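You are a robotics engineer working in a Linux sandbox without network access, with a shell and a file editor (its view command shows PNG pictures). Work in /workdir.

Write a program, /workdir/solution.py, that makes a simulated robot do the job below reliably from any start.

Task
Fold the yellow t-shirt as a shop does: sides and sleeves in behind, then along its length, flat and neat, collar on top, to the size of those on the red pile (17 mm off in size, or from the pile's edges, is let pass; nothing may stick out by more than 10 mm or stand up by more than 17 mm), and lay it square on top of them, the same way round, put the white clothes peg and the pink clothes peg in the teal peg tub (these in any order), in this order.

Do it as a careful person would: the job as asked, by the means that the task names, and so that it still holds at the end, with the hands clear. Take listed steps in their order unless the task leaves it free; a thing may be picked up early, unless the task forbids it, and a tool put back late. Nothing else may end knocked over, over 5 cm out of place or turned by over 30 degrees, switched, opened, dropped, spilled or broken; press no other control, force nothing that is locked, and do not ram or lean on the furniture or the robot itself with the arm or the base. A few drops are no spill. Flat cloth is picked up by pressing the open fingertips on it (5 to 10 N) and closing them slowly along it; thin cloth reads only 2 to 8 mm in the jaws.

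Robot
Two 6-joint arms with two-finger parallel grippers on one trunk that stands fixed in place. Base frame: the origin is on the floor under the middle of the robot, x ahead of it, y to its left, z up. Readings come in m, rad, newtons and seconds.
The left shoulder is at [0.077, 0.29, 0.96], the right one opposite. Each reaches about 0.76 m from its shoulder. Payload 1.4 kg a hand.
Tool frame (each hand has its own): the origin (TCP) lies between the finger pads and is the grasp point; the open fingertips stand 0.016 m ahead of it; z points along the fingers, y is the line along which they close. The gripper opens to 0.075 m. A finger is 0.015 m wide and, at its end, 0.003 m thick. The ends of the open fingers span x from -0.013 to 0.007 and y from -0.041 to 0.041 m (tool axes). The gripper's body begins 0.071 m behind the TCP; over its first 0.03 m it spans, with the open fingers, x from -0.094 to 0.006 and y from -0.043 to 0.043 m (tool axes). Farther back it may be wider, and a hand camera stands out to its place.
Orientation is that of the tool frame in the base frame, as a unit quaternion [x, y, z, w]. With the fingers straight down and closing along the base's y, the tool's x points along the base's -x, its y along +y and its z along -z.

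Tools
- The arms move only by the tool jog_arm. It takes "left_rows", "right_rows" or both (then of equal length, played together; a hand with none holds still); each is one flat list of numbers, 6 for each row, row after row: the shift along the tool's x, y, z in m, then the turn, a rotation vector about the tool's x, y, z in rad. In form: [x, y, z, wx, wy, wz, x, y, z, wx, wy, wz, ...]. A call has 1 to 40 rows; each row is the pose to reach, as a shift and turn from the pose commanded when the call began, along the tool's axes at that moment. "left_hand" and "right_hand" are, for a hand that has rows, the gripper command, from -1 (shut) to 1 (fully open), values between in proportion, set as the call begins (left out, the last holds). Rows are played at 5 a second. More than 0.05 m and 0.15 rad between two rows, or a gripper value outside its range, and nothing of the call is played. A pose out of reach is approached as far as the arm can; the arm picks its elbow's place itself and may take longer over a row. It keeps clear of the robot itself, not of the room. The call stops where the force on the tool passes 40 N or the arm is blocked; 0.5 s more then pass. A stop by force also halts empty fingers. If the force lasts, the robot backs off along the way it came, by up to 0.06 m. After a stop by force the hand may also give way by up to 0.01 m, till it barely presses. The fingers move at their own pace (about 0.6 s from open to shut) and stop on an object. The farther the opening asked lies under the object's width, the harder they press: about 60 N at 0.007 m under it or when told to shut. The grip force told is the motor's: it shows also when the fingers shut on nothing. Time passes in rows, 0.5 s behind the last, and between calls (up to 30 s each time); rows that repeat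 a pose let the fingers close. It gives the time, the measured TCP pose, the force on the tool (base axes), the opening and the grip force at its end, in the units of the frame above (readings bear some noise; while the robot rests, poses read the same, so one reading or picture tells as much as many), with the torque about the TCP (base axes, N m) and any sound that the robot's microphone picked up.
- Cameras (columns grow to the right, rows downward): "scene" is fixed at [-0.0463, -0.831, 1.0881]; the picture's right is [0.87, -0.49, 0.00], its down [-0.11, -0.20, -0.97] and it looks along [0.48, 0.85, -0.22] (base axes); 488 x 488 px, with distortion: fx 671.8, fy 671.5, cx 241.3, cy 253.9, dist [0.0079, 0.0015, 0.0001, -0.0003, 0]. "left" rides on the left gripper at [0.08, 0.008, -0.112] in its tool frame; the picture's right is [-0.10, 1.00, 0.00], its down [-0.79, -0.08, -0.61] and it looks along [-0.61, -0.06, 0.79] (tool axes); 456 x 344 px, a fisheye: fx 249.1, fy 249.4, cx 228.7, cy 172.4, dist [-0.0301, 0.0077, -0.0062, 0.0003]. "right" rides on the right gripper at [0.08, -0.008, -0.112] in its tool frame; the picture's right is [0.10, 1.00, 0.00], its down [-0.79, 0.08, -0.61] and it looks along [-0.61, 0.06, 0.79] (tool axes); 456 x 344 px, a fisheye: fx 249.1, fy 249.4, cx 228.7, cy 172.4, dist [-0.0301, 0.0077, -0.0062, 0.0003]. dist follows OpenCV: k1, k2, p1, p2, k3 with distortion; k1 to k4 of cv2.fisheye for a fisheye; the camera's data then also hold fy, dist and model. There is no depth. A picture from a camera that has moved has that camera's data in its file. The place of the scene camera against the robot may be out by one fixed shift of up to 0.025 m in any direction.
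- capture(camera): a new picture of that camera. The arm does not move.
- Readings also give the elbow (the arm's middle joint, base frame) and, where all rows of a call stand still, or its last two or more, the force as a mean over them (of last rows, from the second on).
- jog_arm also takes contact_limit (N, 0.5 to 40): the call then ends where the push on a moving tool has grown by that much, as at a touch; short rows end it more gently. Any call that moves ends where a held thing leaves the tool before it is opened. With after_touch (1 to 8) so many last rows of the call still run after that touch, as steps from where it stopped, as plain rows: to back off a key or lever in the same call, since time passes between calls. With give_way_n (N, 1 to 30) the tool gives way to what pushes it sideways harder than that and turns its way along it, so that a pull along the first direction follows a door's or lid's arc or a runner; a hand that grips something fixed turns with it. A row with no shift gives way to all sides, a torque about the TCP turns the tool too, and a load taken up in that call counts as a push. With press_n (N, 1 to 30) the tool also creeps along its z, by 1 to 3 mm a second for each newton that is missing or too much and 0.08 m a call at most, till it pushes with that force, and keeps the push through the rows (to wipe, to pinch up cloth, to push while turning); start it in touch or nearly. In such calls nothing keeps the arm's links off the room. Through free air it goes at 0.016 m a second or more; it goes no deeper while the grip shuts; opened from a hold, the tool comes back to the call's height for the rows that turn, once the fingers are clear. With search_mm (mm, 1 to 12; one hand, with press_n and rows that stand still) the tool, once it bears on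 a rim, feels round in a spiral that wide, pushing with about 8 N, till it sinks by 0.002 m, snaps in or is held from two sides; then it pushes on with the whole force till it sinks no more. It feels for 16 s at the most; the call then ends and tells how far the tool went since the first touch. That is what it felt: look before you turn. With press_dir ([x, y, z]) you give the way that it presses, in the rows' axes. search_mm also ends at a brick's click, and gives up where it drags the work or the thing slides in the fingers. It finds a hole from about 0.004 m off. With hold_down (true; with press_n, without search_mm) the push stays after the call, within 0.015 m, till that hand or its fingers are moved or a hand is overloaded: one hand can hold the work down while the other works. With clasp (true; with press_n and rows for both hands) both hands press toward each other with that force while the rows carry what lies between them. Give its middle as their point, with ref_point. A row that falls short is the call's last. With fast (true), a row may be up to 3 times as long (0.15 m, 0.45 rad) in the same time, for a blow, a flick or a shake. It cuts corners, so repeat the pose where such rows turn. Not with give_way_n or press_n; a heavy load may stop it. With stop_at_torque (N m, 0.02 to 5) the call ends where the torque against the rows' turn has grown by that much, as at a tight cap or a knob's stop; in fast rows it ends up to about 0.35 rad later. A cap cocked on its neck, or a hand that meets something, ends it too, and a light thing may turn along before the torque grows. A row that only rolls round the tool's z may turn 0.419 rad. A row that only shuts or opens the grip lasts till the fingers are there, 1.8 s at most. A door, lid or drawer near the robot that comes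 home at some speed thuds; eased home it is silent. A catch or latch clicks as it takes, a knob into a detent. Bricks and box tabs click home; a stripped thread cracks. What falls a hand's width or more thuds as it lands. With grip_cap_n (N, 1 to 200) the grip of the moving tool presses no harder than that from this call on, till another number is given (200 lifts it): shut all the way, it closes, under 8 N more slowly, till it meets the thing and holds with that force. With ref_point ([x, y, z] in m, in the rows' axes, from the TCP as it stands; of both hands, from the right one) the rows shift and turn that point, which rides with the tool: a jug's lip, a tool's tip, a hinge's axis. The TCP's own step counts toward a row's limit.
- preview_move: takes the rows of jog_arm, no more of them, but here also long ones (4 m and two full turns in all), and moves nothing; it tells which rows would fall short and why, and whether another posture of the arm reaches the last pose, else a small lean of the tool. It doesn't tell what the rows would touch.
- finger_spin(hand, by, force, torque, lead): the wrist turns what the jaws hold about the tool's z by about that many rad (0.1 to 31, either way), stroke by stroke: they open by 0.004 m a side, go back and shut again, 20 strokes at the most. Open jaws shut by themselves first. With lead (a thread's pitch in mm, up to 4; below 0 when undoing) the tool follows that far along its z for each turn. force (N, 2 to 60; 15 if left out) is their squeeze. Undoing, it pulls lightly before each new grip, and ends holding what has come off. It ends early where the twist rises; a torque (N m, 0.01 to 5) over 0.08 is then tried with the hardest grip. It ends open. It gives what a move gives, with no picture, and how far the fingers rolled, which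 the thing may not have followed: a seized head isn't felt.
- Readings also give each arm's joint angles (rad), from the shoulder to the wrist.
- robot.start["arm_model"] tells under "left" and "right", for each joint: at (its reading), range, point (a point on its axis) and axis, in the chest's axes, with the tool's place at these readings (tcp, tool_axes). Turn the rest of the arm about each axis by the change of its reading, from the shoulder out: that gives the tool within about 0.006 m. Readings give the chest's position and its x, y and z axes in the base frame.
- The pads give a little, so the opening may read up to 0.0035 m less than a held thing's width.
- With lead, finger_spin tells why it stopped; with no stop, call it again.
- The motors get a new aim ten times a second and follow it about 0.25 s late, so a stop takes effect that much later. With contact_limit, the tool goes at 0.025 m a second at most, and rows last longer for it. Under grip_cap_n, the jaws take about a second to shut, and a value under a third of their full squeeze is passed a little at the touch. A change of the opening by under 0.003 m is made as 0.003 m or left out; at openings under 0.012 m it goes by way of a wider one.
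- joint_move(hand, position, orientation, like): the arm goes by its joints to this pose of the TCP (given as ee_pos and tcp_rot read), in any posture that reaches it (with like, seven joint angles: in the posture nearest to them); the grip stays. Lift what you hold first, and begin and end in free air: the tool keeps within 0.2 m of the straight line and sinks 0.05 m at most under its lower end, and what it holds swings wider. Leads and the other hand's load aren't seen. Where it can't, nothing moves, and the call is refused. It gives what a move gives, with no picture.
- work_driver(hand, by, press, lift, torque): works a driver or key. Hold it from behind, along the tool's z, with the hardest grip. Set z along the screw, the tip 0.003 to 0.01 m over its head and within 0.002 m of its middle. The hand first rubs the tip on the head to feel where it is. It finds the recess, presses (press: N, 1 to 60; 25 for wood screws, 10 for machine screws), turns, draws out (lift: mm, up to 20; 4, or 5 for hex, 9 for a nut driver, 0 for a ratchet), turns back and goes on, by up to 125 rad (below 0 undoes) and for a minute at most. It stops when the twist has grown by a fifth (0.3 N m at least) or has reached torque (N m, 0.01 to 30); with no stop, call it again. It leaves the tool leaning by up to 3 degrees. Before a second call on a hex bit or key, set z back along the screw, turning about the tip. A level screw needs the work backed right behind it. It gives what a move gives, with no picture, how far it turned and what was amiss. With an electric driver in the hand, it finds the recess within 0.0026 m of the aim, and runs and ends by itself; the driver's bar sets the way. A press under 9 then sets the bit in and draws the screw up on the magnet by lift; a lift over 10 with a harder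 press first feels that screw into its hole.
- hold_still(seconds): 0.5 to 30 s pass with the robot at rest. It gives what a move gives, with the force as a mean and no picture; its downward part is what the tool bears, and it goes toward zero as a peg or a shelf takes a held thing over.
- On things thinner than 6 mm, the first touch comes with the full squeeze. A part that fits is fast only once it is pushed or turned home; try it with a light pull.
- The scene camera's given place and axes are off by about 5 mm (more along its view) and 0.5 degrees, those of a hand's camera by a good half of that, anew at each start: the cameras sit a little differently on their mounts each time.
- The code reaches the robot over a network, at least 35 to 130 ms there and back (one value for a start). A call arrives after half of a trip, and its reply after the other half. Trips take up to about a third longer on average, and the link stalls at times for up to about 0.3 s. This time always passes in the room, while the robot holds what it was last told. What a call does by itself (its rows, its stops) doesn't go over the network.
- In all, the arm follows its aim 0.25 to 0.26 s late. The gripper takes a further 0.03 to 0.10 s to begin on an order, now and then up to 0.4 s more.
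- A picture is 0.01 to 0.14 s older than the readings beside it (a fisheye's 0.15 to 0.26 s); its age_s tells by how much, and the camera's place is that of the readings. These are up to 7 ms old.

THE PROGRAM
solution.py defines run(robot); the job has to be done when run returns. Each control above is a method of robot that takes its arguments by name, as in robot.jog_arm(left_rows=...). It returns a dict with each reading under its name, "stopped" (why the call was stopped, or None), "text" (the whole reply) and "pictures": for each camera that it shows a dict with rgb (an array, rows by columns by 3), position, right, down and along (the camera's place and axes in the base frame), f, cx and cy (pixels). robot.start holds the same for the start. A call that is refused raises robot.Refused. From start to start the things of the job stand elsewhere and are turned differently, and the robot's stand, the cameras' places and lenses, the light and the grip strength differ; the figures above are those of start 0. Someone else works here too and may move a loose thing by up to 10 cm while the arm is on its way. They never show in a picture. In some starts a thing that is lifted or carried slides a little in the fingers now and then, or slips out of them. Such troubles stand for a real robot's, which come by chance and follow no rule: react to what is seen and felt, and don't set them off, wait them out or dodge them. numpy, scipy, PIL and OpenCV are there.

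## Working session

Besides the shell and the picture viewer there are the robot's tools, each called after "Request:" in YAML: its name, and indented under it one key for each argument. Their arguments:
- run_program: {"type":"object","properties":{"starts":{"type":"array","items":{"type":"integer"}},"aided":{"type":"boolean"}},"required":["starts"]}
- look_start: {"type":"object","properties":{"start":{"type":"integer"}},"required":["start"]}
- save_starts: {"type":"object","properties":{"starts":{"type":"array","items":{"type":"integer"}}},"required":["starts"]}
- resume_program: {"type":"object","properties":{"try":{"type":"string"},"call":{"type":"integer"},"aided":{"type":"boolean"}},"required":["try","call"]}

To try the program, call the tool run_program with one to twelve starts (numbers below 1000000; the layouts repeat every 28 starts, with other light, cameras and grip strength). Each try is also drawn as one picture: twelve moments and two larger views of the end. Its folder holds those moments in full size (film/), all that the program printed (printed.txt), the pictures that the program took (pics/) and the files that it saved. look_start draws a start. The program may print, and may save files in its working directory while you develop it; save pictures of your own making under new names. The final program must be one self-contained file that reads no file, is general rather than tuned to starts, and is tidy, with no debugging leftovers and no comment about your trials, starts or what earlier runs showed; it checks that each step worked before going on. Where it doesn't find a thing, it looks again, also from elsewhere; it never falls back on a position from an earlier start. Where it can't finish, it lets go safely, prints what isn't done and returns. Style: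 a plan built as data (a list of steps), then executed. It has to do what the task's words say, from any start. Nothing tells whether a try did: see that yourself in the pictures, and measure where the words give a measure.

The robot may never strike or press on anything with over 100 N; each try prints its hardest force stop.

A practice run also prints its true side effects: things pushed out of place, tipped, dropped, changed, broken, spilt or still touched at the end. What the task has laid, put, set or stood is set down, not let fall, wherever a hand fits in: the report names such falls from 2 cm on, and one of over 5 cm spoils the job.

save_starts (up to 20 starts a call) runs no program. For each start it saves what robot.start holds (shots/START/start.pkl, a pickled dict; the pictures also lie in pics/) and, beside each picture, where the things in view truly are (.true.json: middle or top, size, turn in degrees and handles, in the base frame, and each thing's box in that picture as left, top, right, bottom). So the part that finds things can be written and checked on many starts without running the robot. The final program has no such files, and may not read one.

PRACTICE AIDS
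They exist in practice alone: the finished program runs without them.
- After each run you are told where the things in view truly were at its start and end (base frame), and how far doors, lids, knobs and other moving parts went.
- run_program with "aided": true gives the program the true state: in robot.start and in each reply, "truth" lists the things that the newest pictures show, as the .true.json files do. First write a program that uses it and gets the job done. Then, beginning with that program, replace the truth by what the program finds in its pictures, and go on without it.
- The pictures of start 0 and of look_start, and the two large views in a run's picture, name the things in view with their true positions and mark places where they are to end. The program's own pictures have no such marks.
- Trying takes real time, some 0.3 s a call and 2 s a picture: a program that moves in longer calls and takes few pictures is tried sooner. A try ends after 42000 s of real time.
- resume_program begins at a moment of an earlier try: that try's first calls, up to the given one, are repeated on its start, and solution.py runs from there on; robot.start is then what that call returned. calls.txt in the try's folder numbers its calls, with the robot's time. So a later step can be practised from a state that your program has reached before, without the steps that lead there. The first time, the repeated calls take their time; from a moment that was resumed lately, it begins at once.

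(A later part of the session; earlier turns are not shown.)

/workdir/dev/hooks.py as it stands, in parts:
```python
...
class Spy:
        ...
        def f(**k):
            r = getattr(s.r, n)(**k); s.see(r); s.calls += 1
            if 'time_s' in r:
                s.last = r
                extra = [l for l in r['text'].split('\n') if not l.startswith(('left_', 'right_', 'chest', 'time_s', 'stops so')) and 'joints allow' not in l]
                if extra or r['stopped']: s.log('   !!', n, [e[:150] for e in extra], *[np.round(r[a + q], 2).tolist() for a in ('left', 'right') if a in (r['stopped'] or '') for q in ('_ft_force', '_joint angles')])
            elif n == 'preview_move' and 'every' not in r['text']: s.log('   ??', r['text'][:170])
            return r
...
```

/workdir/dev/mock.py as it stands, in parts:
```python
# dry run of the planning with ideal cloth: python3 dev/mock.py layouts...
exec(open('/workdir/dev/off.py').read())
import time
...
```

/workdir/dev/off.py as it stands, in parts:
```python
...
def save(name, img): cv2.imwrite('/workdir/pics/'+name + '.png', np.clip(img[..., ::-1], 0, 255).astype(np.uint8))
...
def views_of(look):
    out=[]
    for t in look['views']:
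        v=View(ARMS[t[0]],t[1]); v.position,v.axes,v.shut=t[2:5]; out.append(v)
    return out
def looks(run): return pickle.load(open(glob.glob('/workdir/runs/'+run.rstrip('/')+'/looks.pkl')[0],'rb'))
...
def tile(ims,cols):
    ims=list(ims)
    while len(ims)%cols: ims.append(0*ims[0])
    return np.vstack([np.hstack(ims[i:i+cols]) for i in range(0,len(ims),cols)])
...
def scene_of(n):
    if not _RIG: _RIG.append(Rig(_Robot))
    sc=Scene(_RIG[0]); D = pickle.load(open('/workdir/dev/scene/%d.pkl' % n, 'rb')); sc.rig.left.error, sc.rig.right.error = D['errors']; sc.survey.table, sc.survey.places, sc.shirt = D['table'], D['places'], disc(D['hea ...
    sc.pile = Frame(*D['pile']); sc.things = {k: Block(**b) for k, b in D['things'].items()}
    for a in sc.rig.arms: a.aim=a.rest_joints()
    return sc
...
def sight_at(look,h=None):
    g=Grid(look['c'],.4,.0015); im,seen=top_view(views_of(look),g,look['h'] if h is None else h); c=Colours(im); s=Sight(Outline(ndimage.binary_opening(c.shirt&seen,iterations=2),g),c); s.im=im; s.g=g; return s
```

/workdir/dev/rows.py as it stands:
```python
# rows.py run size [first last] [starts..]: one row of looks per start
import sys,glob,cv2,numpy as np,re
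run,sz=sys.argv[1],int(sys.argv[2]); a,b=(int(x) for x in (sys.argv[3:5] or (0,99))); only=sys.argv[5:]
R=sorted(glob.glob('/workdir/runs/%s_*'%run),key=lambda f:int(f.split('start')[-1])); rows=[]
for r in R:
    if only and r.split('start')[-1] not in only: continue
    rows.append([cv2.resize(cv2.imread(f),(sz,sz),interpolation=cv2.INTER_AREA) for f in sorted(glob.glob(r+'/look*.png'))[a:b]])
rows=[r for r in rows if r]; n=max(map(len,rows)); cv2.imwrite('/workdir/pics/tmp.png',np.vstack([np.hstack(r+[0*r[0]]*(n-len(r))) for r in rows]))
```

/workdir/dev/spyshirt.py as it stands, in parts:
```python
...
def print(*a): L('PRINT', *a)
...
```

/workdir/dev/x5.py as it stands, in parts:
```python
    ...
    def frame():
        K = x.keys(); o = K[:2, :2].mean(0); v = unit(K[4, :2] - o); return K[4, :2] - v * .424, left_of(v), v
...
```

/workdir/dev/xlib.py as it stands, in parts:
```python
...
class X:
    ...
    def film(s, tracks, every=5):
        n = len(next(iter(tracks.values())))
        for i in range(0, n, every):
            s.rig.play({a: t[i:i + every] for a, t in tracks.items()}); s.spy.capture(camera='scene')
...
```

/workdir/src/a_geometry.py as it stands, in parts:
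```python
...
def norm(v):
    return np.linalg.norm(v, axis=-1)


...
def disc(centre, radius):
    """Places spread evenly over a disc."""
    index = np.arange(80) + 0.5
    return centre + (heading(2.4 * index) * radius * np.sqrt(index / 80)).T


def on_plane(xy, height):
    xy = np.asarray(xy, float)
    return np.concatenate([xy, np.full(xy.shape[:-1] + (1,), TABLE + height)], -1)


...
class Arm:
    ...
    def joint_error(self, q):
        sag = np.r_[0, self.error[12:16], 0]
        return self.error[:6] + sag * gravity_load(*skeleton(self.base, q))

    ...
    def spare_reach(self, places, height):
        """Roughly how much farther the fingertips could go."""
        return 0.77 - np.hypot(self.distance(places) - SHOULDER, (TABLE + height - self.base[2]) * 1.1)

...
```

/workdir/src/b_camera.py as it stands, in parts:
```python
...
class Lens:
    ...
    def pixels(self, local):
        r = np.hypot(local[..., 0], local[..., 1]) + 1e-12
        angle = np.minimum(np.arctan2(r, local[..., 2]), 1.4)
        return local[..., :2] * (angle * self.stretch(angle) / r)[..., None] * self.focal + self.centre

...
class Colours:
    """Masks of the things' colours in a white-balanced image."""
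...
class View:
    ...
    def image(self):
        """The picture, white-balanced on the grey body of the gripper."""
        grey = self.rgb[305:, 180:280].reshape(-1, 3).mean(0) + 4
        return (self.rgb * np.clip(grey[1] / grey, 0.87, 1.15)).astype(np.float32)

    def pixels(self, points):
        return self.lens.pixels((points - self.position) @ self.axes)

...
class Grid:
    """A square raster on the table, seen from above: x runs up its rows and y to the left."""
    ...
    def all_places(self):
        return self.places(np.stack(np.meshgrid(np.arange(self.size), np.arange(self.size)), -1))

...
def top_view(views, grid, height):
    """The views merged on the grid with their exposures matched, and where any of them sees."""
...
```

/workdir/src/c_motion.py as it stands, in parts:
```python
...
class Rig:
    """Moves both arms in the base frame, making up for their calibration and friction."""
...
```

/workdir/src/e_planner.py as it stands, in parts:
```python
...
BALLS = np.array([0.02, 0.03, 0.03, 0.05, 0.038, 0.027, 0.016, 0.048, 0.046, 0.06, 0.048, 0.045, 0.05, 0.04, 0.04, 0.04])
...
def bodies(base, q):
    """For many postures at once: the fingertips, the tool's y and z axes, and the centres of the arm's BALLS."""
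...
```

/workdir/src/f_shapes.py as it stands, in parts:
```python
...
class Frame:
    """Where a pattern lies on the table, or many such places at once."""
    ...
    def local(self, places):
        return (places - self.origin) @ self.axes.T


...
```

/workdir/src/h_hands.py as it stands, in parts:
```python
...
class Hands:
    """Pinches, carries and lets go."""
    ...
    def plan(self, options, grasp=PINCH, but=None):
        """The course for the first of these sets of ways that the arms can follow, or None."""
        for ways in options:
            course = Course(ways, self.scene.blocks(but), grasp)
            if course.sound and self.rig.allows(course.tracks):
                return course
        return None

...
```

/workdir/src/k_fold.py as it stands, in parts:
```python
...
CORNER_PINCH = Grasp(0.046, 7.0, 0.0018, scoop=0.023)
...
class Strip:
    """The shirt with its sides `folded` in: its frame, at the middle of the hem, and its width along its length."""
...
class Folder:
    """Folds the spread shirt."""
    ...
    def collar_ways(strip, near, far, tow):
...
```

View /workdir/pics/tmp.png

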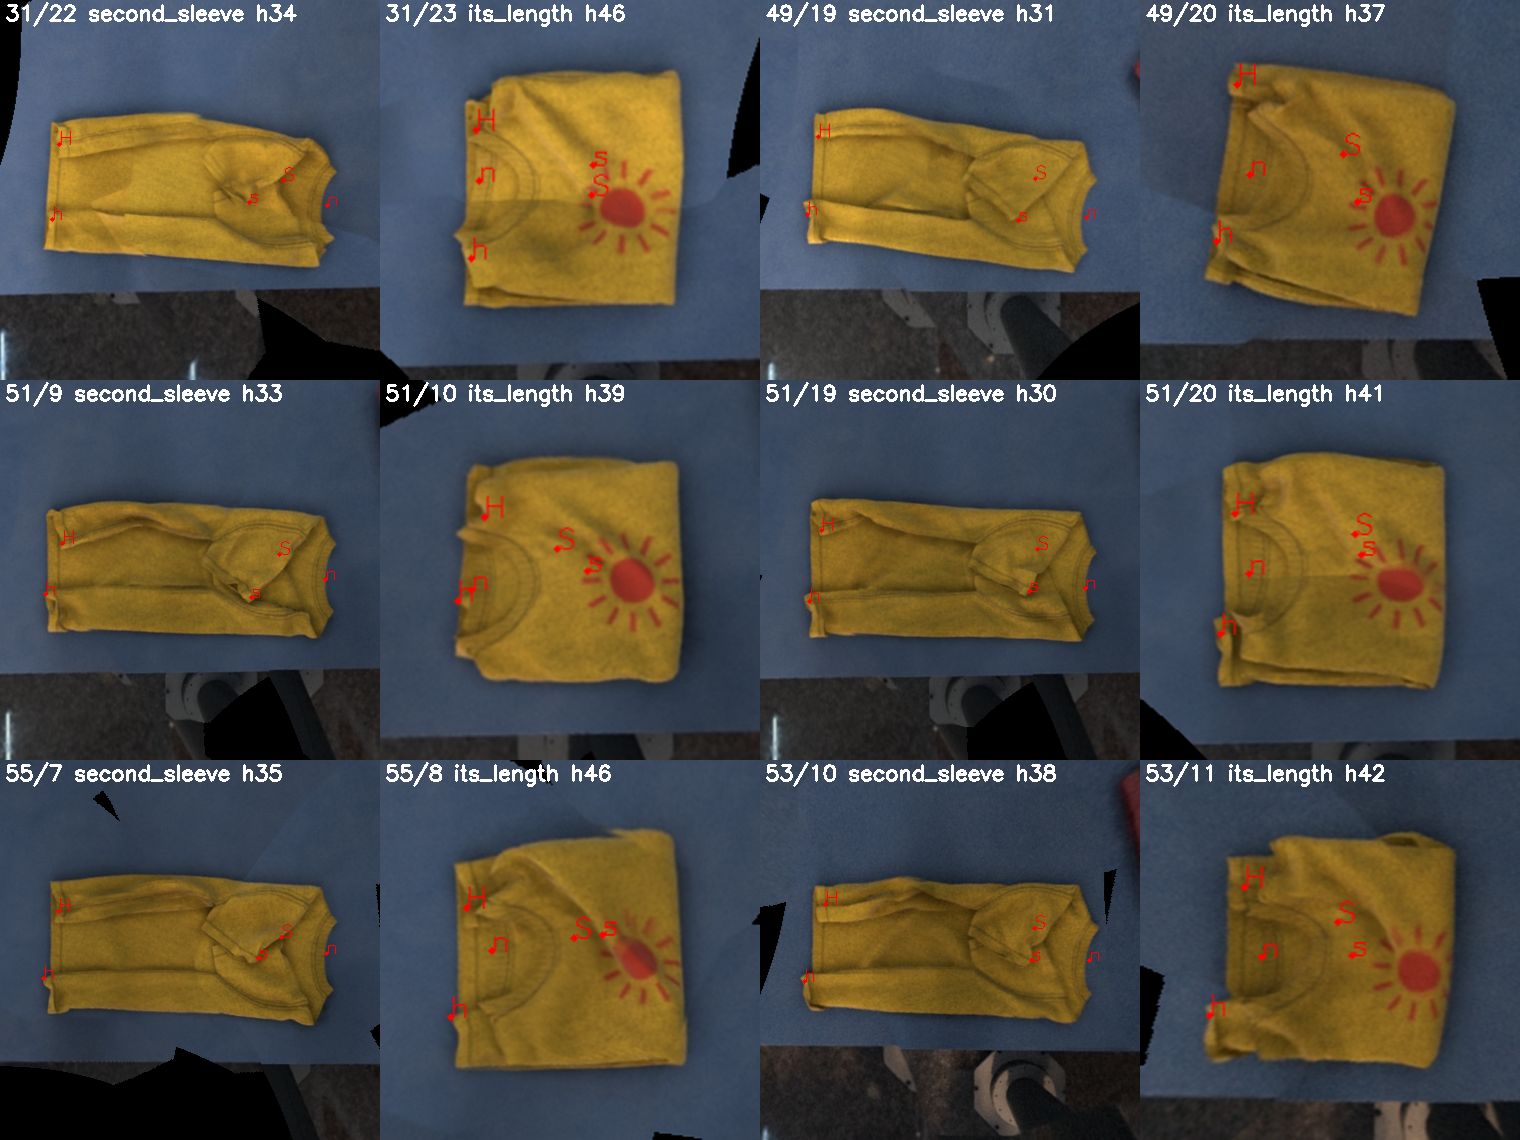

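```bash
cd /workdir && cat > dev/raw.py <<'P'
# raw.py size run_start/look ... : the raw views of looks, cropped to the shirt
exec(open('/workdir/dev/off.py').read()); sz=int(sys.argv[1]); ims=[]
for a in sys.argv[2:]:
    run,n=a.split('/'); k=looks(run)[int(n)-1]
    for v in views_of(k)[:int(os.environ.get('N',2))]:
        p=v.pixels(on_plane(disc(k['c'],.14),k['h'])); c=(p.min(0)+p.max(0))/2; w=int(np.ptp(p,axis=0).max())
        im=cv2.resize(cv2.getRectSubPix(v.image().clip(0,255).astype(np.uint8),(w,w),tuple(c.tolist())),(sz,sz),interpolation=cv2.INTER_CUBIC); cv2.putText(im,a[9:],(5,20),0,.7,(255,255,255),2); ims.append(im)
save('tmp',tile(ims,4))
P
python3 dev/raw.py 420 044_start49/20 044_start51/20 044_start51/10 044_start55/8
```

```text
(no output)
```

View /workdir/pics/tmp.png

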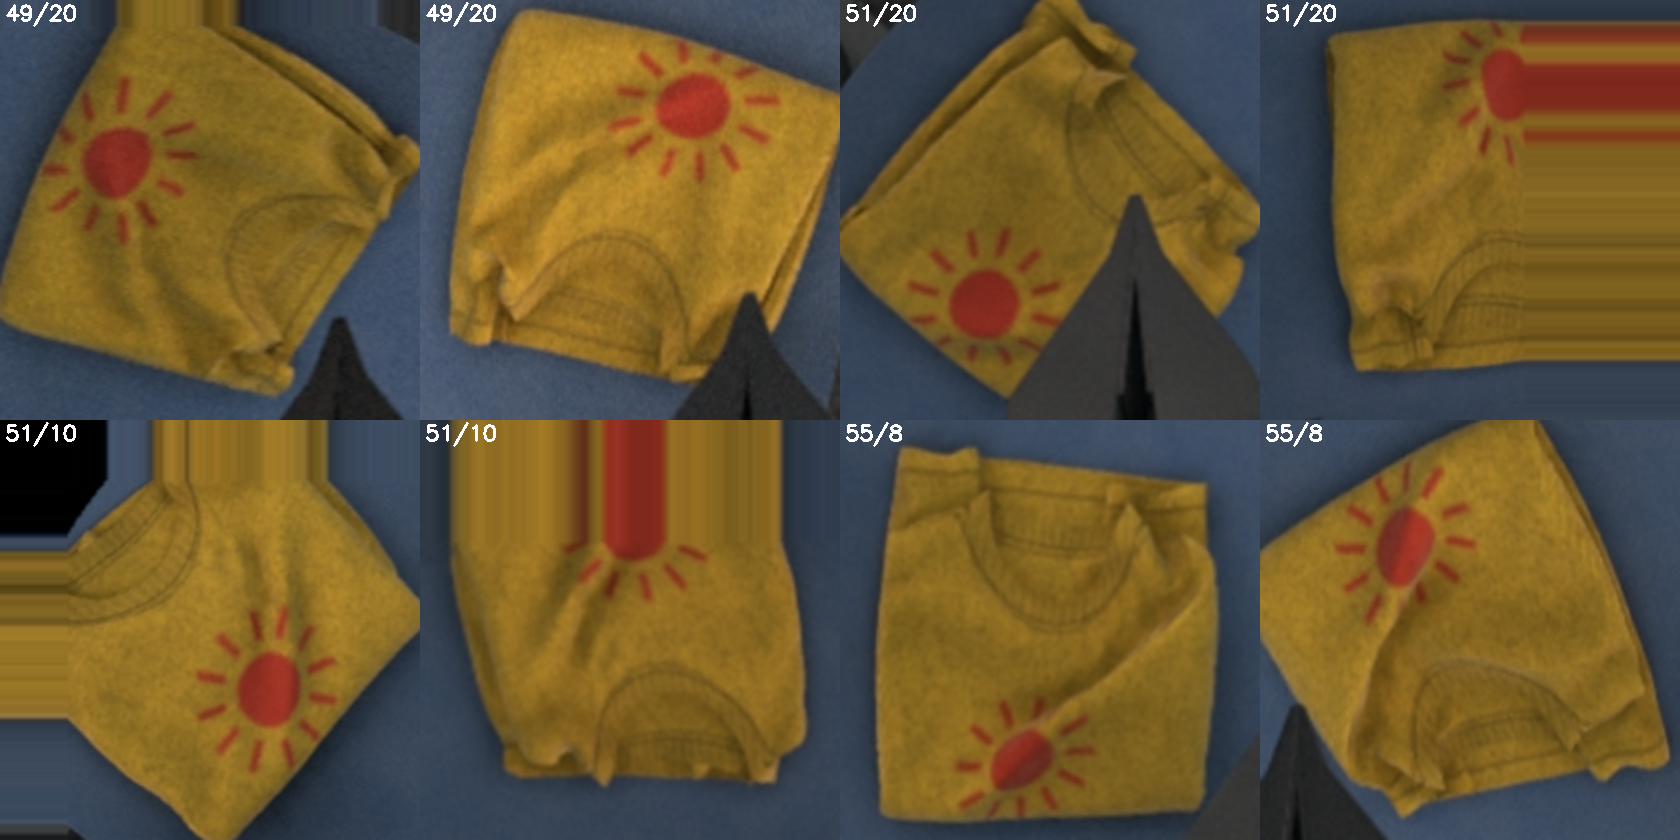

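```bash
cd /workdir && cat > /tmp/t4.py <<'P'
exec(open('/workdir/dev/off.py').read()); import re
np.set_printoptions(precision=0,suppress=True,linewidth=200)
for s in (31,35,37,39,47,49,51,53,55):
    log=open('/workdir/runs/044_start%d/log.txt'%s).read(); Ls=looks('044_start%d'%s)
    for seg in log.split('STEP fold it along')[1:]:
        seg=seg.split('STEP')[0]
        if 'follow True' not in seg: continue
        m=re.search(r'tip \[.*?\] (\[.*?\]) (\S+)',seg); f=Frame(eval(m[1]),float(m[2])); n=int(re.findall(r'look (\d+)',seg)[-1]); a,b=Ls[n-2]['K'],Ls[n-1]['K']
        d=(f.local(b[:,:2])-f.local(a[:,:2]))*1000; P=f.local(sight_at(Ls[n-1],.02).outline.points)*1000; x,y=P.T; hem=f.local(b[:2,:2])[:,1].mean()*1000
        print(s,n,re.findall(r'course (\w+ \d+)',seg)[-1:],'hem moved',d[0],d[1],'neck',f.local(a[4,:2])*1000,'->',f.local(b[4,:2])*1000,'%.0f'%(b[4,2]*1000),'fold %.0f'%np.median(y[(abs(x)<60)&(y>y.mean())]),'x',np.array([[g(x[abs(y-hem-k)<8]) for g in (min,max)] for k in (20,100,175)]).ravel(), re.findall(r'packet (\[.*?\])',seg))
P
python3 /tmp/t4.py; grep -h 'strip' runs/044_*/log.txt | awk '{print}' | grep -E '\[\[-1[3-9]' | sed 's/^[^ ]* *//; s/, /,/g' | awk '!s[$2]++' | cut -c1-125 | head -40
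```

```text
31 23 ['lr 38'] hem moved [ 1. 99.] [-8. 92.] neck [  7. 420.] -> [-12. 112.] 9 fold 299 x [-114.  105. -123.   97. -129.   90.] ['[0.219, 0.204]']
35 11 ['lr 38'] hem moved [ 3. 83.] [ 1. 75.] neck [  5. 403.] -> [  4. 123.] 6 fold 255 x [ -91.   95. -102.   99. -104.   98.] ['[0.198, 0.175]']
37 15 ['lr 37'] hem moved [-3. 82.] [-5. 84.] neck [ -1. 405.] -> [ -5. 111.] 6 fold 267 x [-113.  114. -110.  106. -110.  101.] ['[0.142, 0.173]']
39 13 ['lr 38'] hem moved [ 4. 70.] [ 2. 66.] neck [ -8. 417.] -> [ -7. 116.] 6 fold 267 x [ -89.  108. -106.  107. -107.  107.] ['[0.216, 0.195]']
39 24 ['lr 38'] hem moved [ 7. 70.] [-4. 65.] neck [  9. 414.] -> [ -0. 109.] 7 fold 256 x [ -94.  104. -112.  103. -111.  110.] ['[0.217, 0.197]']
47 22 ['lr 37'] hem moved [-17.  95.] [-25.  95.] neck [ 24. 405.] -> [  8. 110.] 6 fold 253 x [-104.   91. -127.   97. -137.   82.] ['[0.162, 0.16]']
49 20 ['lr 39'] hem moved [  3. 114.] [-28. 113.] neck [ 11. 418.] -> [  4. 139.] 6 fold 284 x [ -99.  108. -102.  116. -101.  111.] ['[0.213, 0.175]']
51 10 ['lr 43'] hem moved [-22. 210.] [-25. 209.] neck [ 10. 417.] -> [ 10. 221.] 10 fold 393 x [-107.   92. -116.   93. -113.   91.] ['[0.207, 0.186]']
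51 20 ['lr 38'] hem moved [ 4. 79.] [-3. 75.] neck [ 18. 415.] -> [  0. 105.] 6 fold 258 x [-105.  106. -117.  102. -113.  101.] ['[0.215, 0.186]']
53 11 ['lr 39'] hem moved [ 10. 105.] [  3. 106.] neck [ 12. 416.] -> [  9. 144.] 6 fold 282 x [ -85.  100. -104.  103. -113.  107.] ['[0.208, 0.176]']
55 8 ['lr 39'] hem moved [-12. 114.] [-13. 106.] neck [  2. 415.] -> [-16. 142.] 7 fold 293 x [-104.   93. -124.   91. -134.   86.] ['[0.21, 0.178]']
55 19 ['lr 38'] hem moved [ 5. 85.] [-1. 78.] neck [ 12. 412.] -> [ -8. 102.] 6 fold 264 x [-109.  113. -124.  103. -126.   98.] ['[0.226, 0.211]']
strip [[-154,-151,-150,-148,-218,-214],[93,94,94,93,93,102]] 0.4236 collar [0.028,0.4] hem [-0.144,0.001] tip [-0.227,0.33] [
strip [[-147,-145,-143,-174,-215,-189],[96,93,94,95,93,100]] 0.4268 collar [0.031,0.408] hem [-0.143,0.003] tip [-0.22,0.323]
strip [[-144,-146,-142,-179,-222,-191],[97,93,93,94,93,100]] 0.4181 collar [0.026,0.397] hem [-0.138,-0.003] tip [-0.224,0.31
strip [[-153,-154,-154,-186,-224,-225],[96,96,98,100,102,109]] 0.4291 collar [0.02,0.412] hem [-0.146,0.003] tip [-0.233,0.34
strip [[-153,-154,-153,-187,-225,-224],[96,96,98,100,101,109]] 0.4291 collar [0.02,0.412] hem [-0.145,0.002] tip [-0.233,0.33
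strip [[-157,-159,-160,-196,-240,-200],[96,93,93,94,94,95]] 0.4296 collar [-0.003,0.413] hem [-0.154,-0.003] tip [-0.24,0.311
strip [[-157,-160,-160,-196,-240,-201],[96,93,93,94,94,94]] 0.4294 collar [-0.003,0.413] hem [-0.152,-0.004] tip [-0.24,0.311
strip [[-145,-149,-151,-162,-184,-186],[95,93,95,96,93,97]] 0.4214 collar [0.007,0.403] hem [-0.142,-0.004] tip [-0.186,0.347
strip [[-145,-149,-151,-162,-183,-186],[95,93,95,96,93,98]] 0.4211 collar [0.018,0.402] hem [-0.141,-0.004] tip [-0.186,0.347
strip [[-135,-140,-144,-197,-233,-178],[99,93,93,92,96,95]] 0.4242 collar [0.004,0.406] hem [-0.131,-0.004] tip [-0.233,0.292
strip [[-135,-139,-144,-197,-233,-179],[99,92,93,93,96,94]] 0.4242 collar [0.004,0.406] hem [-0.13,-0.005] tip [-0.233,0.294]
strip [[-157,-154,-151,-148,-212,-217],[94,95,96,92,88,111]] 0.4255 collar [0.036,0.4] hem [-0.152,0.005] tip [-0.221,0.339] 
strip [[-161,-162,-163,-199,-241,-209],[95,93,93,92,96,103]] 0.4374 collar [0.006,0.413] hem [-0.156,0.003] tip [-0.245,0.334
strip [[-161,-162,-163,-198,-241,-207],[95,93,93,92,95,103]] 0.4377 collar [0.005,0.414] hem [-0.156,0.003] tip [-0.245,0.333
strip [[-172,-170,-169,-201,-243,-216],[96,93,92,91,95,102]] 0.4291 collar [0.005,0.405] hem [-0.166,-0.0] tip [-0.245,0.326]
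strip [[-172,-171,-169,-200,-242,-217],[96,94,92,92,95,102]] 0.4295 collar [0.005,0.406] hem [-0.166,-0.001] tip [-0.244,0.32
strip [[-152,-154,-156,-183,-219,-214],[95,93,96,94,92,102]] 0.4197 collar [0.03,0.391] hem [-0.145,0.002] tip [-0.226,0.326]
strip [[-162,-163,-161,-171,-171,-168],[99,93,91,93,93,100]] 0.4282 collar [0.009,0.409] hem [-0.158,0.004] tip [-0.168,0.358
strip [[-162,-163,-161,-170,-171,-168],[99,92,91,93,93,100]] 0.4279 collar [0.009,0.409] hem [-0.157,0.003] tip [-0.168,0.357
strip [[-144,-144,-143,-174,-220,-180],[103,95,88,91,94,101]] 0.4192 collar [0.022,0.397] hem [-0.14,-0.003] tip [-0.22,0.306
strip [[-143,-144,-144,-173,-219,-182],[102,96,87,92,94,102]] 0.4197 collar [0.022,0.398] hem [-0.141,-0.004] tip [-0.219,0.3
strip [[-153,-154,-154,-150,-222,-223],[93,95,94,93,90,104]] 0.4273 collar [0.031,0.402] hem [-0.15,0.002] tip [-0.231,0.337]
strip [[-146,-150,-153,-199,-242,-206],[101,91,93,94,94,94]] 0.4233 collar [0.005,0.406] hem [-0.138,-0.009] tip [-0.243,0.31
strip [[-146,-151,-153,-200,-242,-206],[100,91,93,94,94,94]] 0.4233 collar [0.005,0.406] hem [-0.138,-0.009] tip [-0.243,0.31
strip [[-157,-157,-156,-154,-229,-213],[93,94,93,94,92,104]] 0.4292 collar [0.02,0.407] hem [-0.154,0.003] tip [-0.236,0.325]
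strip [[-157,-156,-155,-154,-228,-211],[93,94,93,94,92,104]] 0.4295 collar [0.02,0.407] hem [-0.154,0.004] tip [-0.236,0.327]
strip [[-151,-150,-150,-151,-220,-224],[93,96,99,99,97,111]] 0.4302 collar [0.026,0.41] hem [-0.142,0.007] tip [-0.233,0.34] 
strip [[-156,-159,-159,-201,-238,-214],[97,92,93,94,92,95]] 0.428 collar [0.01,0.412] hem [-0.147,-0.0] tip [-0.241,0.323] [0
strip [[-156,-158,-159,-201,-238,-213],[97,92,93,94,93,95]] 0.428 collar [0.009,0.412] hem [-0.147,-0.0] tip [-0.241,0.323] [
strip [[-146,-150,-153,-200,-233,-208],[99,92,93,92,92,96]] 0.4222 collar [0.012,0.407] hem [-0.141,-0.008] tip [-0.234,0.317
strip [[-146,-151,-152,-200,-233,-210],[98,93,93,93,93,96]] 0.4218 collar [0.012,0.407] hem [-0.142,-0.007] tip [-0.234,0.317
strip [[-155,-157,-159,-193,-238,-201],[100,95,92,90,92,103]] 0.4265 collar [0.01,0.409] hem [-0.143,-0.001] tip [-0.238,0.31
strip [[-155,-157,-159,-194,-238,-201],[99,95,92,91,92,102]] 0.4257 collar [0.01,0.409] hem [-0.144,-0.0] tip [-0.238,0.311] 
strip [[-151,-151,-148,-180,-182,-172],[95,94,94,94,90,106]] 0.4278 collar [0.028,0.407] hem [-0.149,0.012] tip [-0.186,0.261
strip [[-166,-167,-168,-205,-251,-211],[103,92,93,90,94,103]] 0.4348 collar [-0.003,0.418] hem [-0.16,-0.004] tip [-0.252,0.3
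strip [[-166,-167,-168,-205,-250,-213],[103,92,93,91,94,102]] 0.4345 collar [-0.003,0.419] hem [-0.162,-0.003] tip [-0.252,0.
strip [[-156,-157,-157,-155,-234,-215],[99,93,94,94,92,103]] 0.4282 collar [0.013,0.411] hem [-0.153,-0.001] tip [-0.24,0.327
strip [[-156,-157,-158,-155,-234,-214],[99,93,94,94,92,103]] 0.4283 collar [0.013,0.411] hem [-0.153,-0.001] tip [-0.241,0.32
```

```bash
cd /workdir
python3 dev/rows.py 044 130 0 15 42 49 53; for s in 49 53; do grep -E 'look|pinch|follow|\?\?' runs/044_start$s/log.txt | sed 's/\.0,/,/g; s/\.0\]/]/g; s/, /,/g; s/^[^ ]* *//; s/pinch True/p/; s/follow True/f/; s/look \([0-9]*\) \([a-z_]*\).*/\n\1 \2/' | tr -d '\n' | sed 's/\([0-9]\+ [a-z_]\+p\)/\n\1/g' | cut -c1-130 | head -n 0; done; sed -n '/STEP lay it on/,$p' runs/044_start31/log.txt | cut -c1-200; grep -h '??' runs/044_*/log.txt | grep -oP '\(row \d+: [^;]*' | sed 's/[0-9]\+/N/' | sort | uniq -c
```

```text
[3042|724|c447] STEP lay it on the pile
[3048|733|c454]   packet [0.179, 0.217] [0.603, -0.279] 4.899
[3048|733|c454]   packet [0.219, 0.205] [0.432, 0.184] 6.2961
[3049|733|c454]   course r 56 473 1.5
[3049|733|c455]    ?? right hand would fall short: row 3, 4, 5, 6, 7, 8, 9, 10, 11, 12, 13, 14, 15, 16, 17, 18, 19, 20, 21, 22, 23, 24, 25, 26, 27, 28 (row 3: joint 6 at its end (1 is at the s
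[3085|744|c459]   pinch True [9.2] [[1.0, -1.0, 1.0]]
[3181|754|c461]   follow True [8.6] [[3.0, 6.0, 3.0]]
[3181|754|c461]   open from [8.6]
[3390|776|c477] look 24 the_pile 0.01 [0.629, -0.334]
[3390|776|c477]   packet [0.073, 0.131] [0.646, -0.337] 4.7997
[3390|776|c477] PRINT lay it on the pile: the folded shirt is not of the pile's size
[3390|776|c477] STEP spread the shirt
[3390|776|c477]   pose [0.575, -0.428] 4.52  [0.0, 0.0, 0.23, 0.22]
[3390|776|c477]  try end [0.591, -0.407]
[3390|776|c477]  try end [0.623, -0.294]
[3390|776|c477]  try end [0.591, -0.407]
[3392|776|c477]   lay [0.3, 0.3] 1.84
[3392|776|c477]   course r 54 57 0.8
[3441|787|c483]   open from [0.0]
[3442|789|c484]   pinch False [36.1] [[-20.0, 1.0, 107.0]]
[3469|820|c520] PRINT spread the shirt: the yellow shirt is not to be seen
[3471|823|c521] PRINT Not done: spread the shirt, fold in the first side, fold in the second side, fold in the second sleeve, fold it along its length, lay it on the pile, put the white peg in the tub
      3 (row N: joint 4 at its end (1 is at the shoulder)
      1 (row N: joint 6 at its end (1 is at the s
      8 (row N: joint 6 at its end (1 is at the shoulder)
     10 (row N: the arm can't take that pose from this posture
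      7 (row N: the arm is stretched
     21 (row N: the arm would meet the other arm
```

View /workdir/pics/tmp.png

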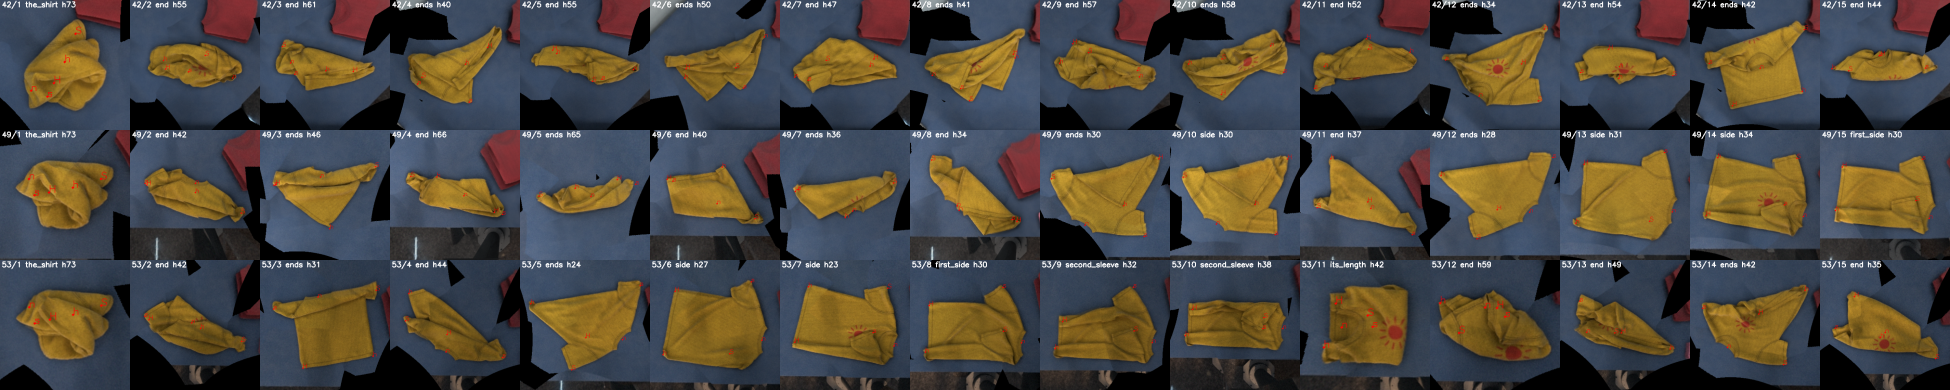

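```bash
cd /workdir && cat > /tmp/t5.py <<'P'
exec(open('/workdir/dev/off.py').read())
for s in (53,49,42):
    sc=scene_of(s); out=[]
    for i,k in enumerate(looks('044_start%d'%s)):
        g=Grid(sc.pile.origin,.2,.002); im,seen=top_view(views_of(k),g,.03); m=ndimage.binary_opening(Colours(im).things['pile']&seen,iterations=3); P=sc.pile.local(g.all_places()[m])
        out.append('%d%s:%s'%(i+1,k['note'][:4],'%.0f'%(1000*np.percentile(P[:,0],1)) if len(P)>500 else '-'))
    print(s,' '.join(out))
P
python3 /tmp/t5.py; cat src/b_camera.py | sed -n '/^class Colours/,/^def /p'
```

```text
53 1the_:-107 2end:-110 3ends:-80 4end:-94 5ends:-99 6side:-76 7side:-77 8firs:-76 9seco:-84 10seco:-108 11its_:-89 12end:-93 13end:-96 14ends:-96 15end:-93 16ends:-95 17end:-92 18ends:-97 19side:-71 20side:-72 21firs:-71
49 1the_:-95 2end:-101 3ends:- 4end:-96 5ends:- 6end:-97 7ends:- 8end:-94 9ends:-117 10side:- 11end:-93 12ends:-118 13side:-83 14side:-83 15firs:-110 16side:-83 17firs:-109 18seco:-99 19seco:-102 20its_:- 21end:-94
42 1the_:-98 2end:-94 3end:-96 4ends:-103 5end:-95 6ends:-95 7end:-93 8ends:-102 9end:-94 10ends:-102 11end:-93 12ends:-103 13end:-93 14ends:-101 15end:-94 16ends:-102 17end:-95 18ends:-94 19end:-93 20ends:-94
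class Colours:
    """Masks of the things' colours in a white-balanced image."""

    def __init__(self, image):
        self.smooth = cv2.GaussianBlur(image, (0, 0), 0.7) + 4
        red = np.log(self.smooth[..., 0] / self.smooth[..., 1])
        blue = np.log(self.smooth[..., 2] / self.smooth[..., 1])
        light = self.smooth.mean(2)
        self.table = (blue - red > 0.3) & (blue > 0.12) & (red < -0.08) & (red > -0.42) & (light > 30)
        level = np.median(light[self.table]) if self.table.any() else 110
        self.shirt = (blue < -0.4) & (red > 0.02) & (red < 0.12 - 0.26 * blue)
        self.print = (blue < -0.3) & (red > 0.17 - 0.26 * blue)
        self.things = {"white peg": (light > 1.3 * level) & (abs(red) < 0.13) & (abs(blue) < 0.15),
                       "pink peg": (red > 0.12) & (blue > 0.08),
                       "tub": red < -0.55,
                       "pile": (red > 0.27) & (blue > -0.04)}
        self.in_tub = {"white peg": (light > level) & (abs(red) < 0.16) & (abs(blue + 0.04) < 0.15), "pink peg": red > 0.2}


class View:
    """A hand camera's picture, placed by the arm's present calibration."""

    def __init__(self, arm, rgb):
        self.arm, self.rgb, self.lens = arm, rgb, arm.lens
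        self.q, self.way, self.shut = arm.read.copy(), arm.way.copy(), arm.width < 0.03
        self.nudge = np.zeros(6)
        self.place()

    def place(self):
        position, axes = self.arm.camera_at(self.q, self.way)
        self.position, self.axes = position + self.nudge[:3], rot_of(self.nudge[3:]) @ axes

    def clear(self):
        return clear_pixels(self.arm.side, self.shut)

    def image(self):
        """The picture, white-balanced on the grey body of the gripper."""
        grey = self.rgb[305:, 180:280].reshape(-1, 3).mean(0) + 4
        return (self.rgb * np.clip(grey[1] / grey, 0.87, 1.15)).astype(np.float32)

    def pixels(self, points):
        return self.lens.pixels((points - self.position) @ self.axes)

    def ground(self, pixels, height=0.0):
        rays = self.lens.rays(pixels) @ self.axes.T
        reach = (TABLE + height - self.position[2]) / np.minimum(rays[..., 2], -1e-3)
        return self.position[:2] + rays[..., :2] * reach[..., None]


class Grid:
    """A square raster on the table, seen from above: x runs up its rows and y to the left."""

    def __init__(self, centre, half, cell):
        self.centre, self.cell, self.size = np.asarray(centre, float)[:2], cell, 2 * int(half / cell) + 1

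    def places(self, pixels):
        return self.centre - (np.asarray(pixels, float)[..., ::-1] - self.size // 2) * self.cell

    def pixels(self, places):
        return ((self.centre - np.asarray(places)[..., :2]) / self.cell + self.size // 2)[..., ::-1]

    def all_places(self):
        return self.places(np.stack(np.meshgrid(np.arange(self.size), np.arange(self.size)), -1))

    def sample(self, raster, places):
        at = np.clip(np.round(self.pixels(places)).astype(int), 0, self.size - 1)
        return raster[at[..., 1], at[..., 0]]


def rectify(view, grid, height):
```

```bash
cd /workdir && for s in 49 53 42; do tail -n 9 runs/044_start$s/log.txt | cut -c1-170; echo; done; python3 - <<'P'
import cv2,numpy as np
I=[cv2.imread('/workdir/runs/044_start%d/film.png'%s) for s in (49,53)]; print(I[0].shape)
cv2.imwrite('/workdir/pics/tmp.png',np.hstack([cv2.resize(i,None,fx=900/i.shape[1],fy=900/i.shape[1],interpolation=cv2.INTER_AREA) for i in I]))
P
```

```text
[2928|655|c413] look 21 end 0.045 [0.41, 0.058]
[2928|655|c413]   pose [0.443, -0.037] 0.66  [0.0, 0.19, 0.0, 0.31]
[2928|655|c413]  try end [0.438, 0.19]
[2929|655|c413]   lay [0.325, -0.1] 4.24
[2929|655|c413]   course l 55 54 0.0
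[2963|663|c418]   pinch True [2.5] [[-0.0, 4.0, -2.0]]
[3053|672|c420]   follow True [2.3] [[2.0, 4.0, 2.0]]
[3053|672|c420]   open from [2.3]
[3072|681|c427] PRINT wall

[2894|689|c413] STEP spread the shirt
[2894|689|c413]   pose [0.402, 0.474] 3.05  [0.5, 0.01, 0.76, 0.55]
[2894|689|c413]  try side [0.488, 0.091] [0.531, 0.439]
[2895|689|c413]   lay [0.525, 0.475] 2.88
[2896|689|c413]   course rl 46 172 0.2
[2933|698|c418]   pinch True [2.3, 3.7] [[0.0, -3.0, 3.0], [6.0, 3.0, 1.0]]
[2991|706|c419]   follow True [2.3, 3.2] [[3.0, 2.0, 2.0], [0.0, -2.0, -0.0]]
[2991|706|c419]   open from [2.3, 3.2]
[3012|720|c429] PRINT wall

[2940|641|c381] look 20 ends 0.106 [0.401, 0.348]
[2941|641|c381]   pose [0.548, 0.566] 2.66  [0.91, 0.83, 0.34, 0.5]
[2941|641|c381]  try side [0.266, 0.291] [0.418, 0.618]
[2941|641|c381]   lay [0.612, 0.45] 2.0
[2941|641|c381]   course rl 51 178 2.4
[2979|651|c386]   pinch True [2.2, 2.0] [[-7.0, -2.0, 6.0], [3.0, 7.0, 4.0]]
[3039|659|c387]   follow True [2.0, 2.0] [[0.0, -1.0, 3.0], [-1.0, -1.0, 3.0]]
[3039|659|c387]   open from [2.0, 2.0]
[3061|673|c397] PRINT wall

(1000, 1280, 3)
```

View /workdir/pics/tmp.png

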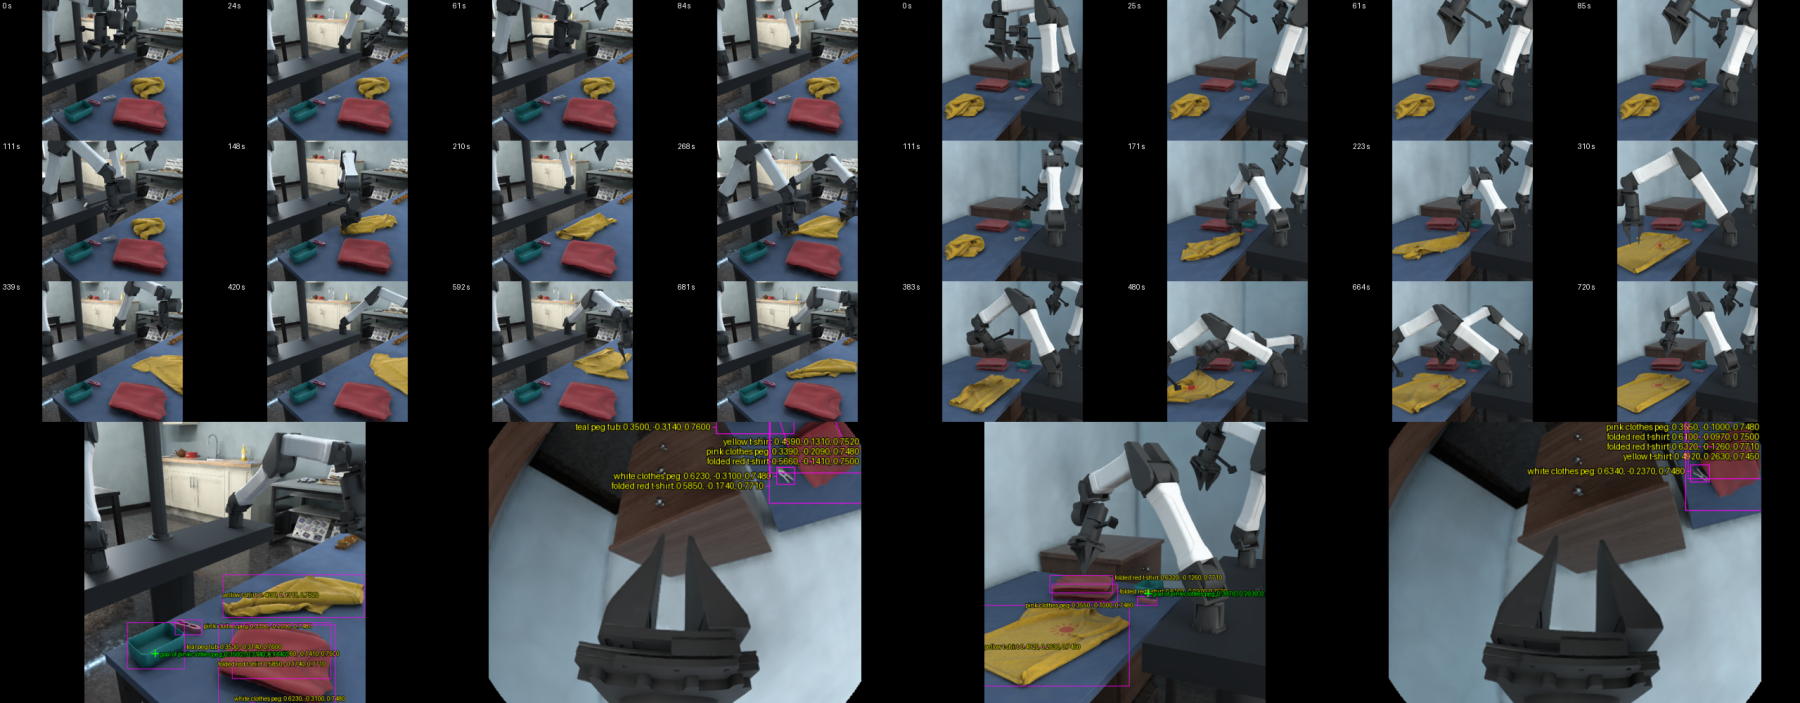

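```bash
cd /workdir && grep -h -B3 '142 N' runs/044_start47/log.txt | cut -c1-700; cat > /tmp/t1.py <<'P'
exec(open('/workdir/dev/off.py').read()); import re
np.set_printoptions(precision=2,suppress=True,linewidth=200)
for s,n in ((50,10),(47,12),(51,19)):
    sc=scene_of(s); rig=sc.rig; l,r=rig.arms; hands=Hands(rig,sc); Rig.allows=lambda *a:True
    log=open('/workdir/runs/044_start%d/log.txt'%s).read(); m=re.search(r'tip \[.*?\] (\[.*?\]) (\S+)',log.split('] look %d '%n)[1]); k=looks('044_start%d'%s)[n-1]
    strip=Strip(sight_at(k).outline,Frame(eval(m[1]),float(m[2])),(-1,1)); frame=strip.frame; v=k['views'][-1]; {'left':l,'right':r}[v[0]].aim=v[5]
    c=hands.plan((Folder.collar_ways(strip,near,near.partner,tow) for near in rig.arms[::-1] for tow in np.arange(0.11, 0.3, 0.03) if near.spare_reach(frame(0.08, tow), 0.03) > 0.02),CORNER_PINCH)
    print(s,c.length,c.cost,v[0],v[5]); T={a:np.r_[[a.aim],c.tracks[a]] for a in (l,r)}
    for row in np.r_[2:8:.5,12]:
        Q={a:np.array([np.interp(row,np.arange(len(T[a])),j) for j in T[a].T]) for a in T}; o=[]
        for true in (0,1):
            B={a:bodies(a.base+true*a.error[22:25],Q[a]+true*a.joint_error(Q[a]))[3] for a in T}; g=norm(B[l][:,None]-B[r])-BALLS-BALLS[:,None]; o+=[int(1000*g.min()),*map(int,np.unravel_index(g.argmin(),g.shape))]
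        print(row,o,Q[l],Q[r])
P
python3 /tmp/t1.py
```

```text
[1844|488|c334]    ?? left hand would fall short: row 11, 12, 13 (row 11: the arm would meet the other arm; short by 0.009 m and 4.747 rad; another posture of the arm reaches the last pose)
ri
[1845|488|c334]   course lr 40 309 0.8
[1884|496|c338]    !! jog_arm ['left hand out of reach, approached as far as the arm can: row 3 (row 3: the arm would meet the other arm; short by 0.001 m and 0.07 rad)', 'right hand out of reach, approached as far as the arm can: row 3 (row 3: the arm would meet the other arm; short by 0.003 m and 0.035 rad)', 'stopped in row 3 (right hand): the force on the tool passed its limit at 142 N (the readings are from after the stop); the commanded pose is now the m'] [-4.1, -5.0, 1.8] [0.77, 0.9, 0.0, 1.4, 0.84, 2.0, 1.77]Traceback (most recent call last):
  File "/tmp/t1.py", line 5, in <module>
    log=open('/workdir/runs/044_start%d/log.txt'%s).read(); m=re.search(r'tip \[.*?\] (\[.*?\]) (\S+)',log.split('] look %d '%n)[1]); k=looks('044_start%d'%s)[n-1]
                                                                                                                                        ~~~~~^^^^^^^^^^^^^^^^^
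  File "<string>", line 12, in looks
IndexError: list index out of range
```

```bash
cd /workdir && ls -la runs/044_*/looks.pkl | awk '{print $5,$9}' | tr '\n' ' '; sed -i 's/((50,10),(47,12),(51,19))/((47,12),(39,11))/' /tmp/t1.py; python3 /tmp/t1.py
```

```text
30617935 runs/044_start29/looks.pkl 37212183 runs/044_start31/looks.pkl 32030812 runs/044_start35/looks.pkl 33914917 runs/044_start37/looks.pkl 35799290 runs/044_start39/looks.pkl 28262843 runs/044_start42/looks.pkl 39567002 runs/044_start47/looks.pkl 33443715 runs/044_start49/looks.pkl 33443993 runs/044_start51/looks.pkl 32501786 runs/044_start53/looks.pkl 32502325 runs/044_start55/looks.pkl 47 37 212.39908082894988 left [ 0.11  0.77  1.33  0.58  0.74 -1.45]
2.0 [465, 5, 1, 466, 5, 1] [-0.05  0.82  1.25  0.64  0.56 -1.39] [-0.23 -0.02  1.49  1.29  0.07  0.43]
2.5 [412, 5, 1, 412, 5, 1] [-0.08  0.83  1.23  0.65  0.52 -1.38] [-0.12  0.04  1.5   1.26  0.09  0.54]
3.0 [356, 5, 1, 355, 5, 1] [-0.12  0.84  1.22  0.66  0.47 -1.36] [-0.01  0.11  1.5   1.23  0.11  0.64]
3.5 [299, 5, 1, 298, 5, 1] [-0.16  0.85  1.2   0.67  0.43 -1.35] [0.09 0.18 1.5  1.19 0.13 0.75]
4.0 [240, 5, 1, 238, 5, 1] [-0.2   0.87  1.18  0.68  0.39 -1.34] [0.2  0.24 1.51 1.16 0.15 0.85]
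4.5 [182, 5, 1, 179, 5, 1] [-0.24  0.88  1.16  0.69  0.35 -1.33] [0.3  0.3  1.52 1.12 0.18 0.95]
5.0 [125, 5, 1, 121, 5, 1] [-0.27  0.89  1.14  0.7   0.31 -1.32] [0.41 0.37 1.53 1.08 0.21 1.05]
5.5 [71, 5, 1, 67, 5, 1] [-0.31  0.9   1.12  0.71  0.27 -1.31] [0.51 0.43 1.54 1.03 0.24 1.15]
6.0 [30, 5, 1, 25, 5, 1] [-0.35  0.91  1.09  0.72  0.22 -1.3 ] [0.62 0.49 1.55 0.99 0.28 1.25]
6.5 [17, 5, 3, 17, 5, 1] [-0.39  0.94  1.06  0.73  0.18 -1.29] [0.72 0.55 1.57 0.94 0.31 1.35]
7.0 [25, 5, 3, 30, 5, 3] [-0.42  0.97  1.02  0.74  0.13 -1.28] [0.83 0.6  1.59 0.89 0.35 1.45]
7.5 [25, 5, 3, 31, 5, 3] [-0.45  1.    1.01  0.73  0.06 -1.25] [0.85 0.65 1.6  0.86 0.39 1.49]
12.0 [34, 11, 9, 37, 11, 9] [-0.55  1.16  0.93  0.68 -0.26 -1.06] [0.97 0.82 1.67 0.67 0.68 1.61]
39 38 330.29446642941343 left [-0.23  0.14  1.96  0.49  0.22 -1.62]
2.0 [315, 5, 5, 312, 5, 5] [-0.26  0.32  1.72  0.71  0.17 -1.44] [-0.11 -0.    1.47  1.27 -0.01  0.54]
2.5 [268, 5, 5, 266, 5, 5] [-0.27  0.36  1.66  0.76  0.16 -1.4 ] [ 0.02  0.07  1.46  1.24 -0.01  0.67]
3.0 [219, 5, 5, 217, 5, 5] [-0.27  0.41  1.6   0.81  0.14 -1.36] [ 0.15  0.14  1.46  1.21 -0.01  0.8 ]
3.5 [174, 5, 5, 171, 5, 5] [-0.28  0.45  1.55  0.85  0.13 -1.32] [ 0.28  0.21  1.46  1.18 -0.02  0.93]
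4.0 [128, 5, 1, 125, 5, 1] [-0.28  0.5   1.5   0.89  0.12 -1.29] [ 0.41  0.29  1.46  1.15 -0.02  1.05]
4.5 [77, 5, 1, 76, 5, 1] [-0.28  0.54  1.46  0.92  0.11 -1.27] [ 0.52  0.35  1.46  1.11 -0.03  1.16]
5.0 [31, 5, 1, 32, 5, 1] [-0.28  0.59  1.42  0.95  0.1  -1.24] [ 0.64  0.42  1.47  1.08 -0.03  1.27]
5.5 [12, 5, 1, 14, 5, 1] [-0.27  0.64  1.39  0.96  0.09 -1.23] [ 0.75  0.48  1.47  1.04 -0.04  1.37]
6.0 [26, 5, 3, 25, 5, 8] [-0.27  0.68  1.36  0.98  0.08 -1.21] [ 0.86  0.54  1.48  1.   -0.05  1.46]
6.5 [15, 5, 3, 15, 5, 8] [-0.31  0.72  1.36  1.    0.09 -1.2 ] [ 0.93  0.61  1.47  0.94 -0.06  1.54]
7.0 [25, 5, 3, 26, 5, 8] [-0.36  0.76  1.35  1.02  0.09 -1.18] [ 0.99  0.68  1.46  0.88 -0.07  1.63]
7.5 [26, 5, 3, 26, 5, 8] [-0.37  0.8   1.35  0.99  0.07 -1.18] [ 0.99  0.72  1.47  0.86 -0.08  1.67]
12.0 [27, 5, 8, 25, 5, 8] [-0.37  0.94  1.39  0.84  0.07 -1.19] [ 0.98  0.86  1.53  0.71 -0.1   1.85]
```

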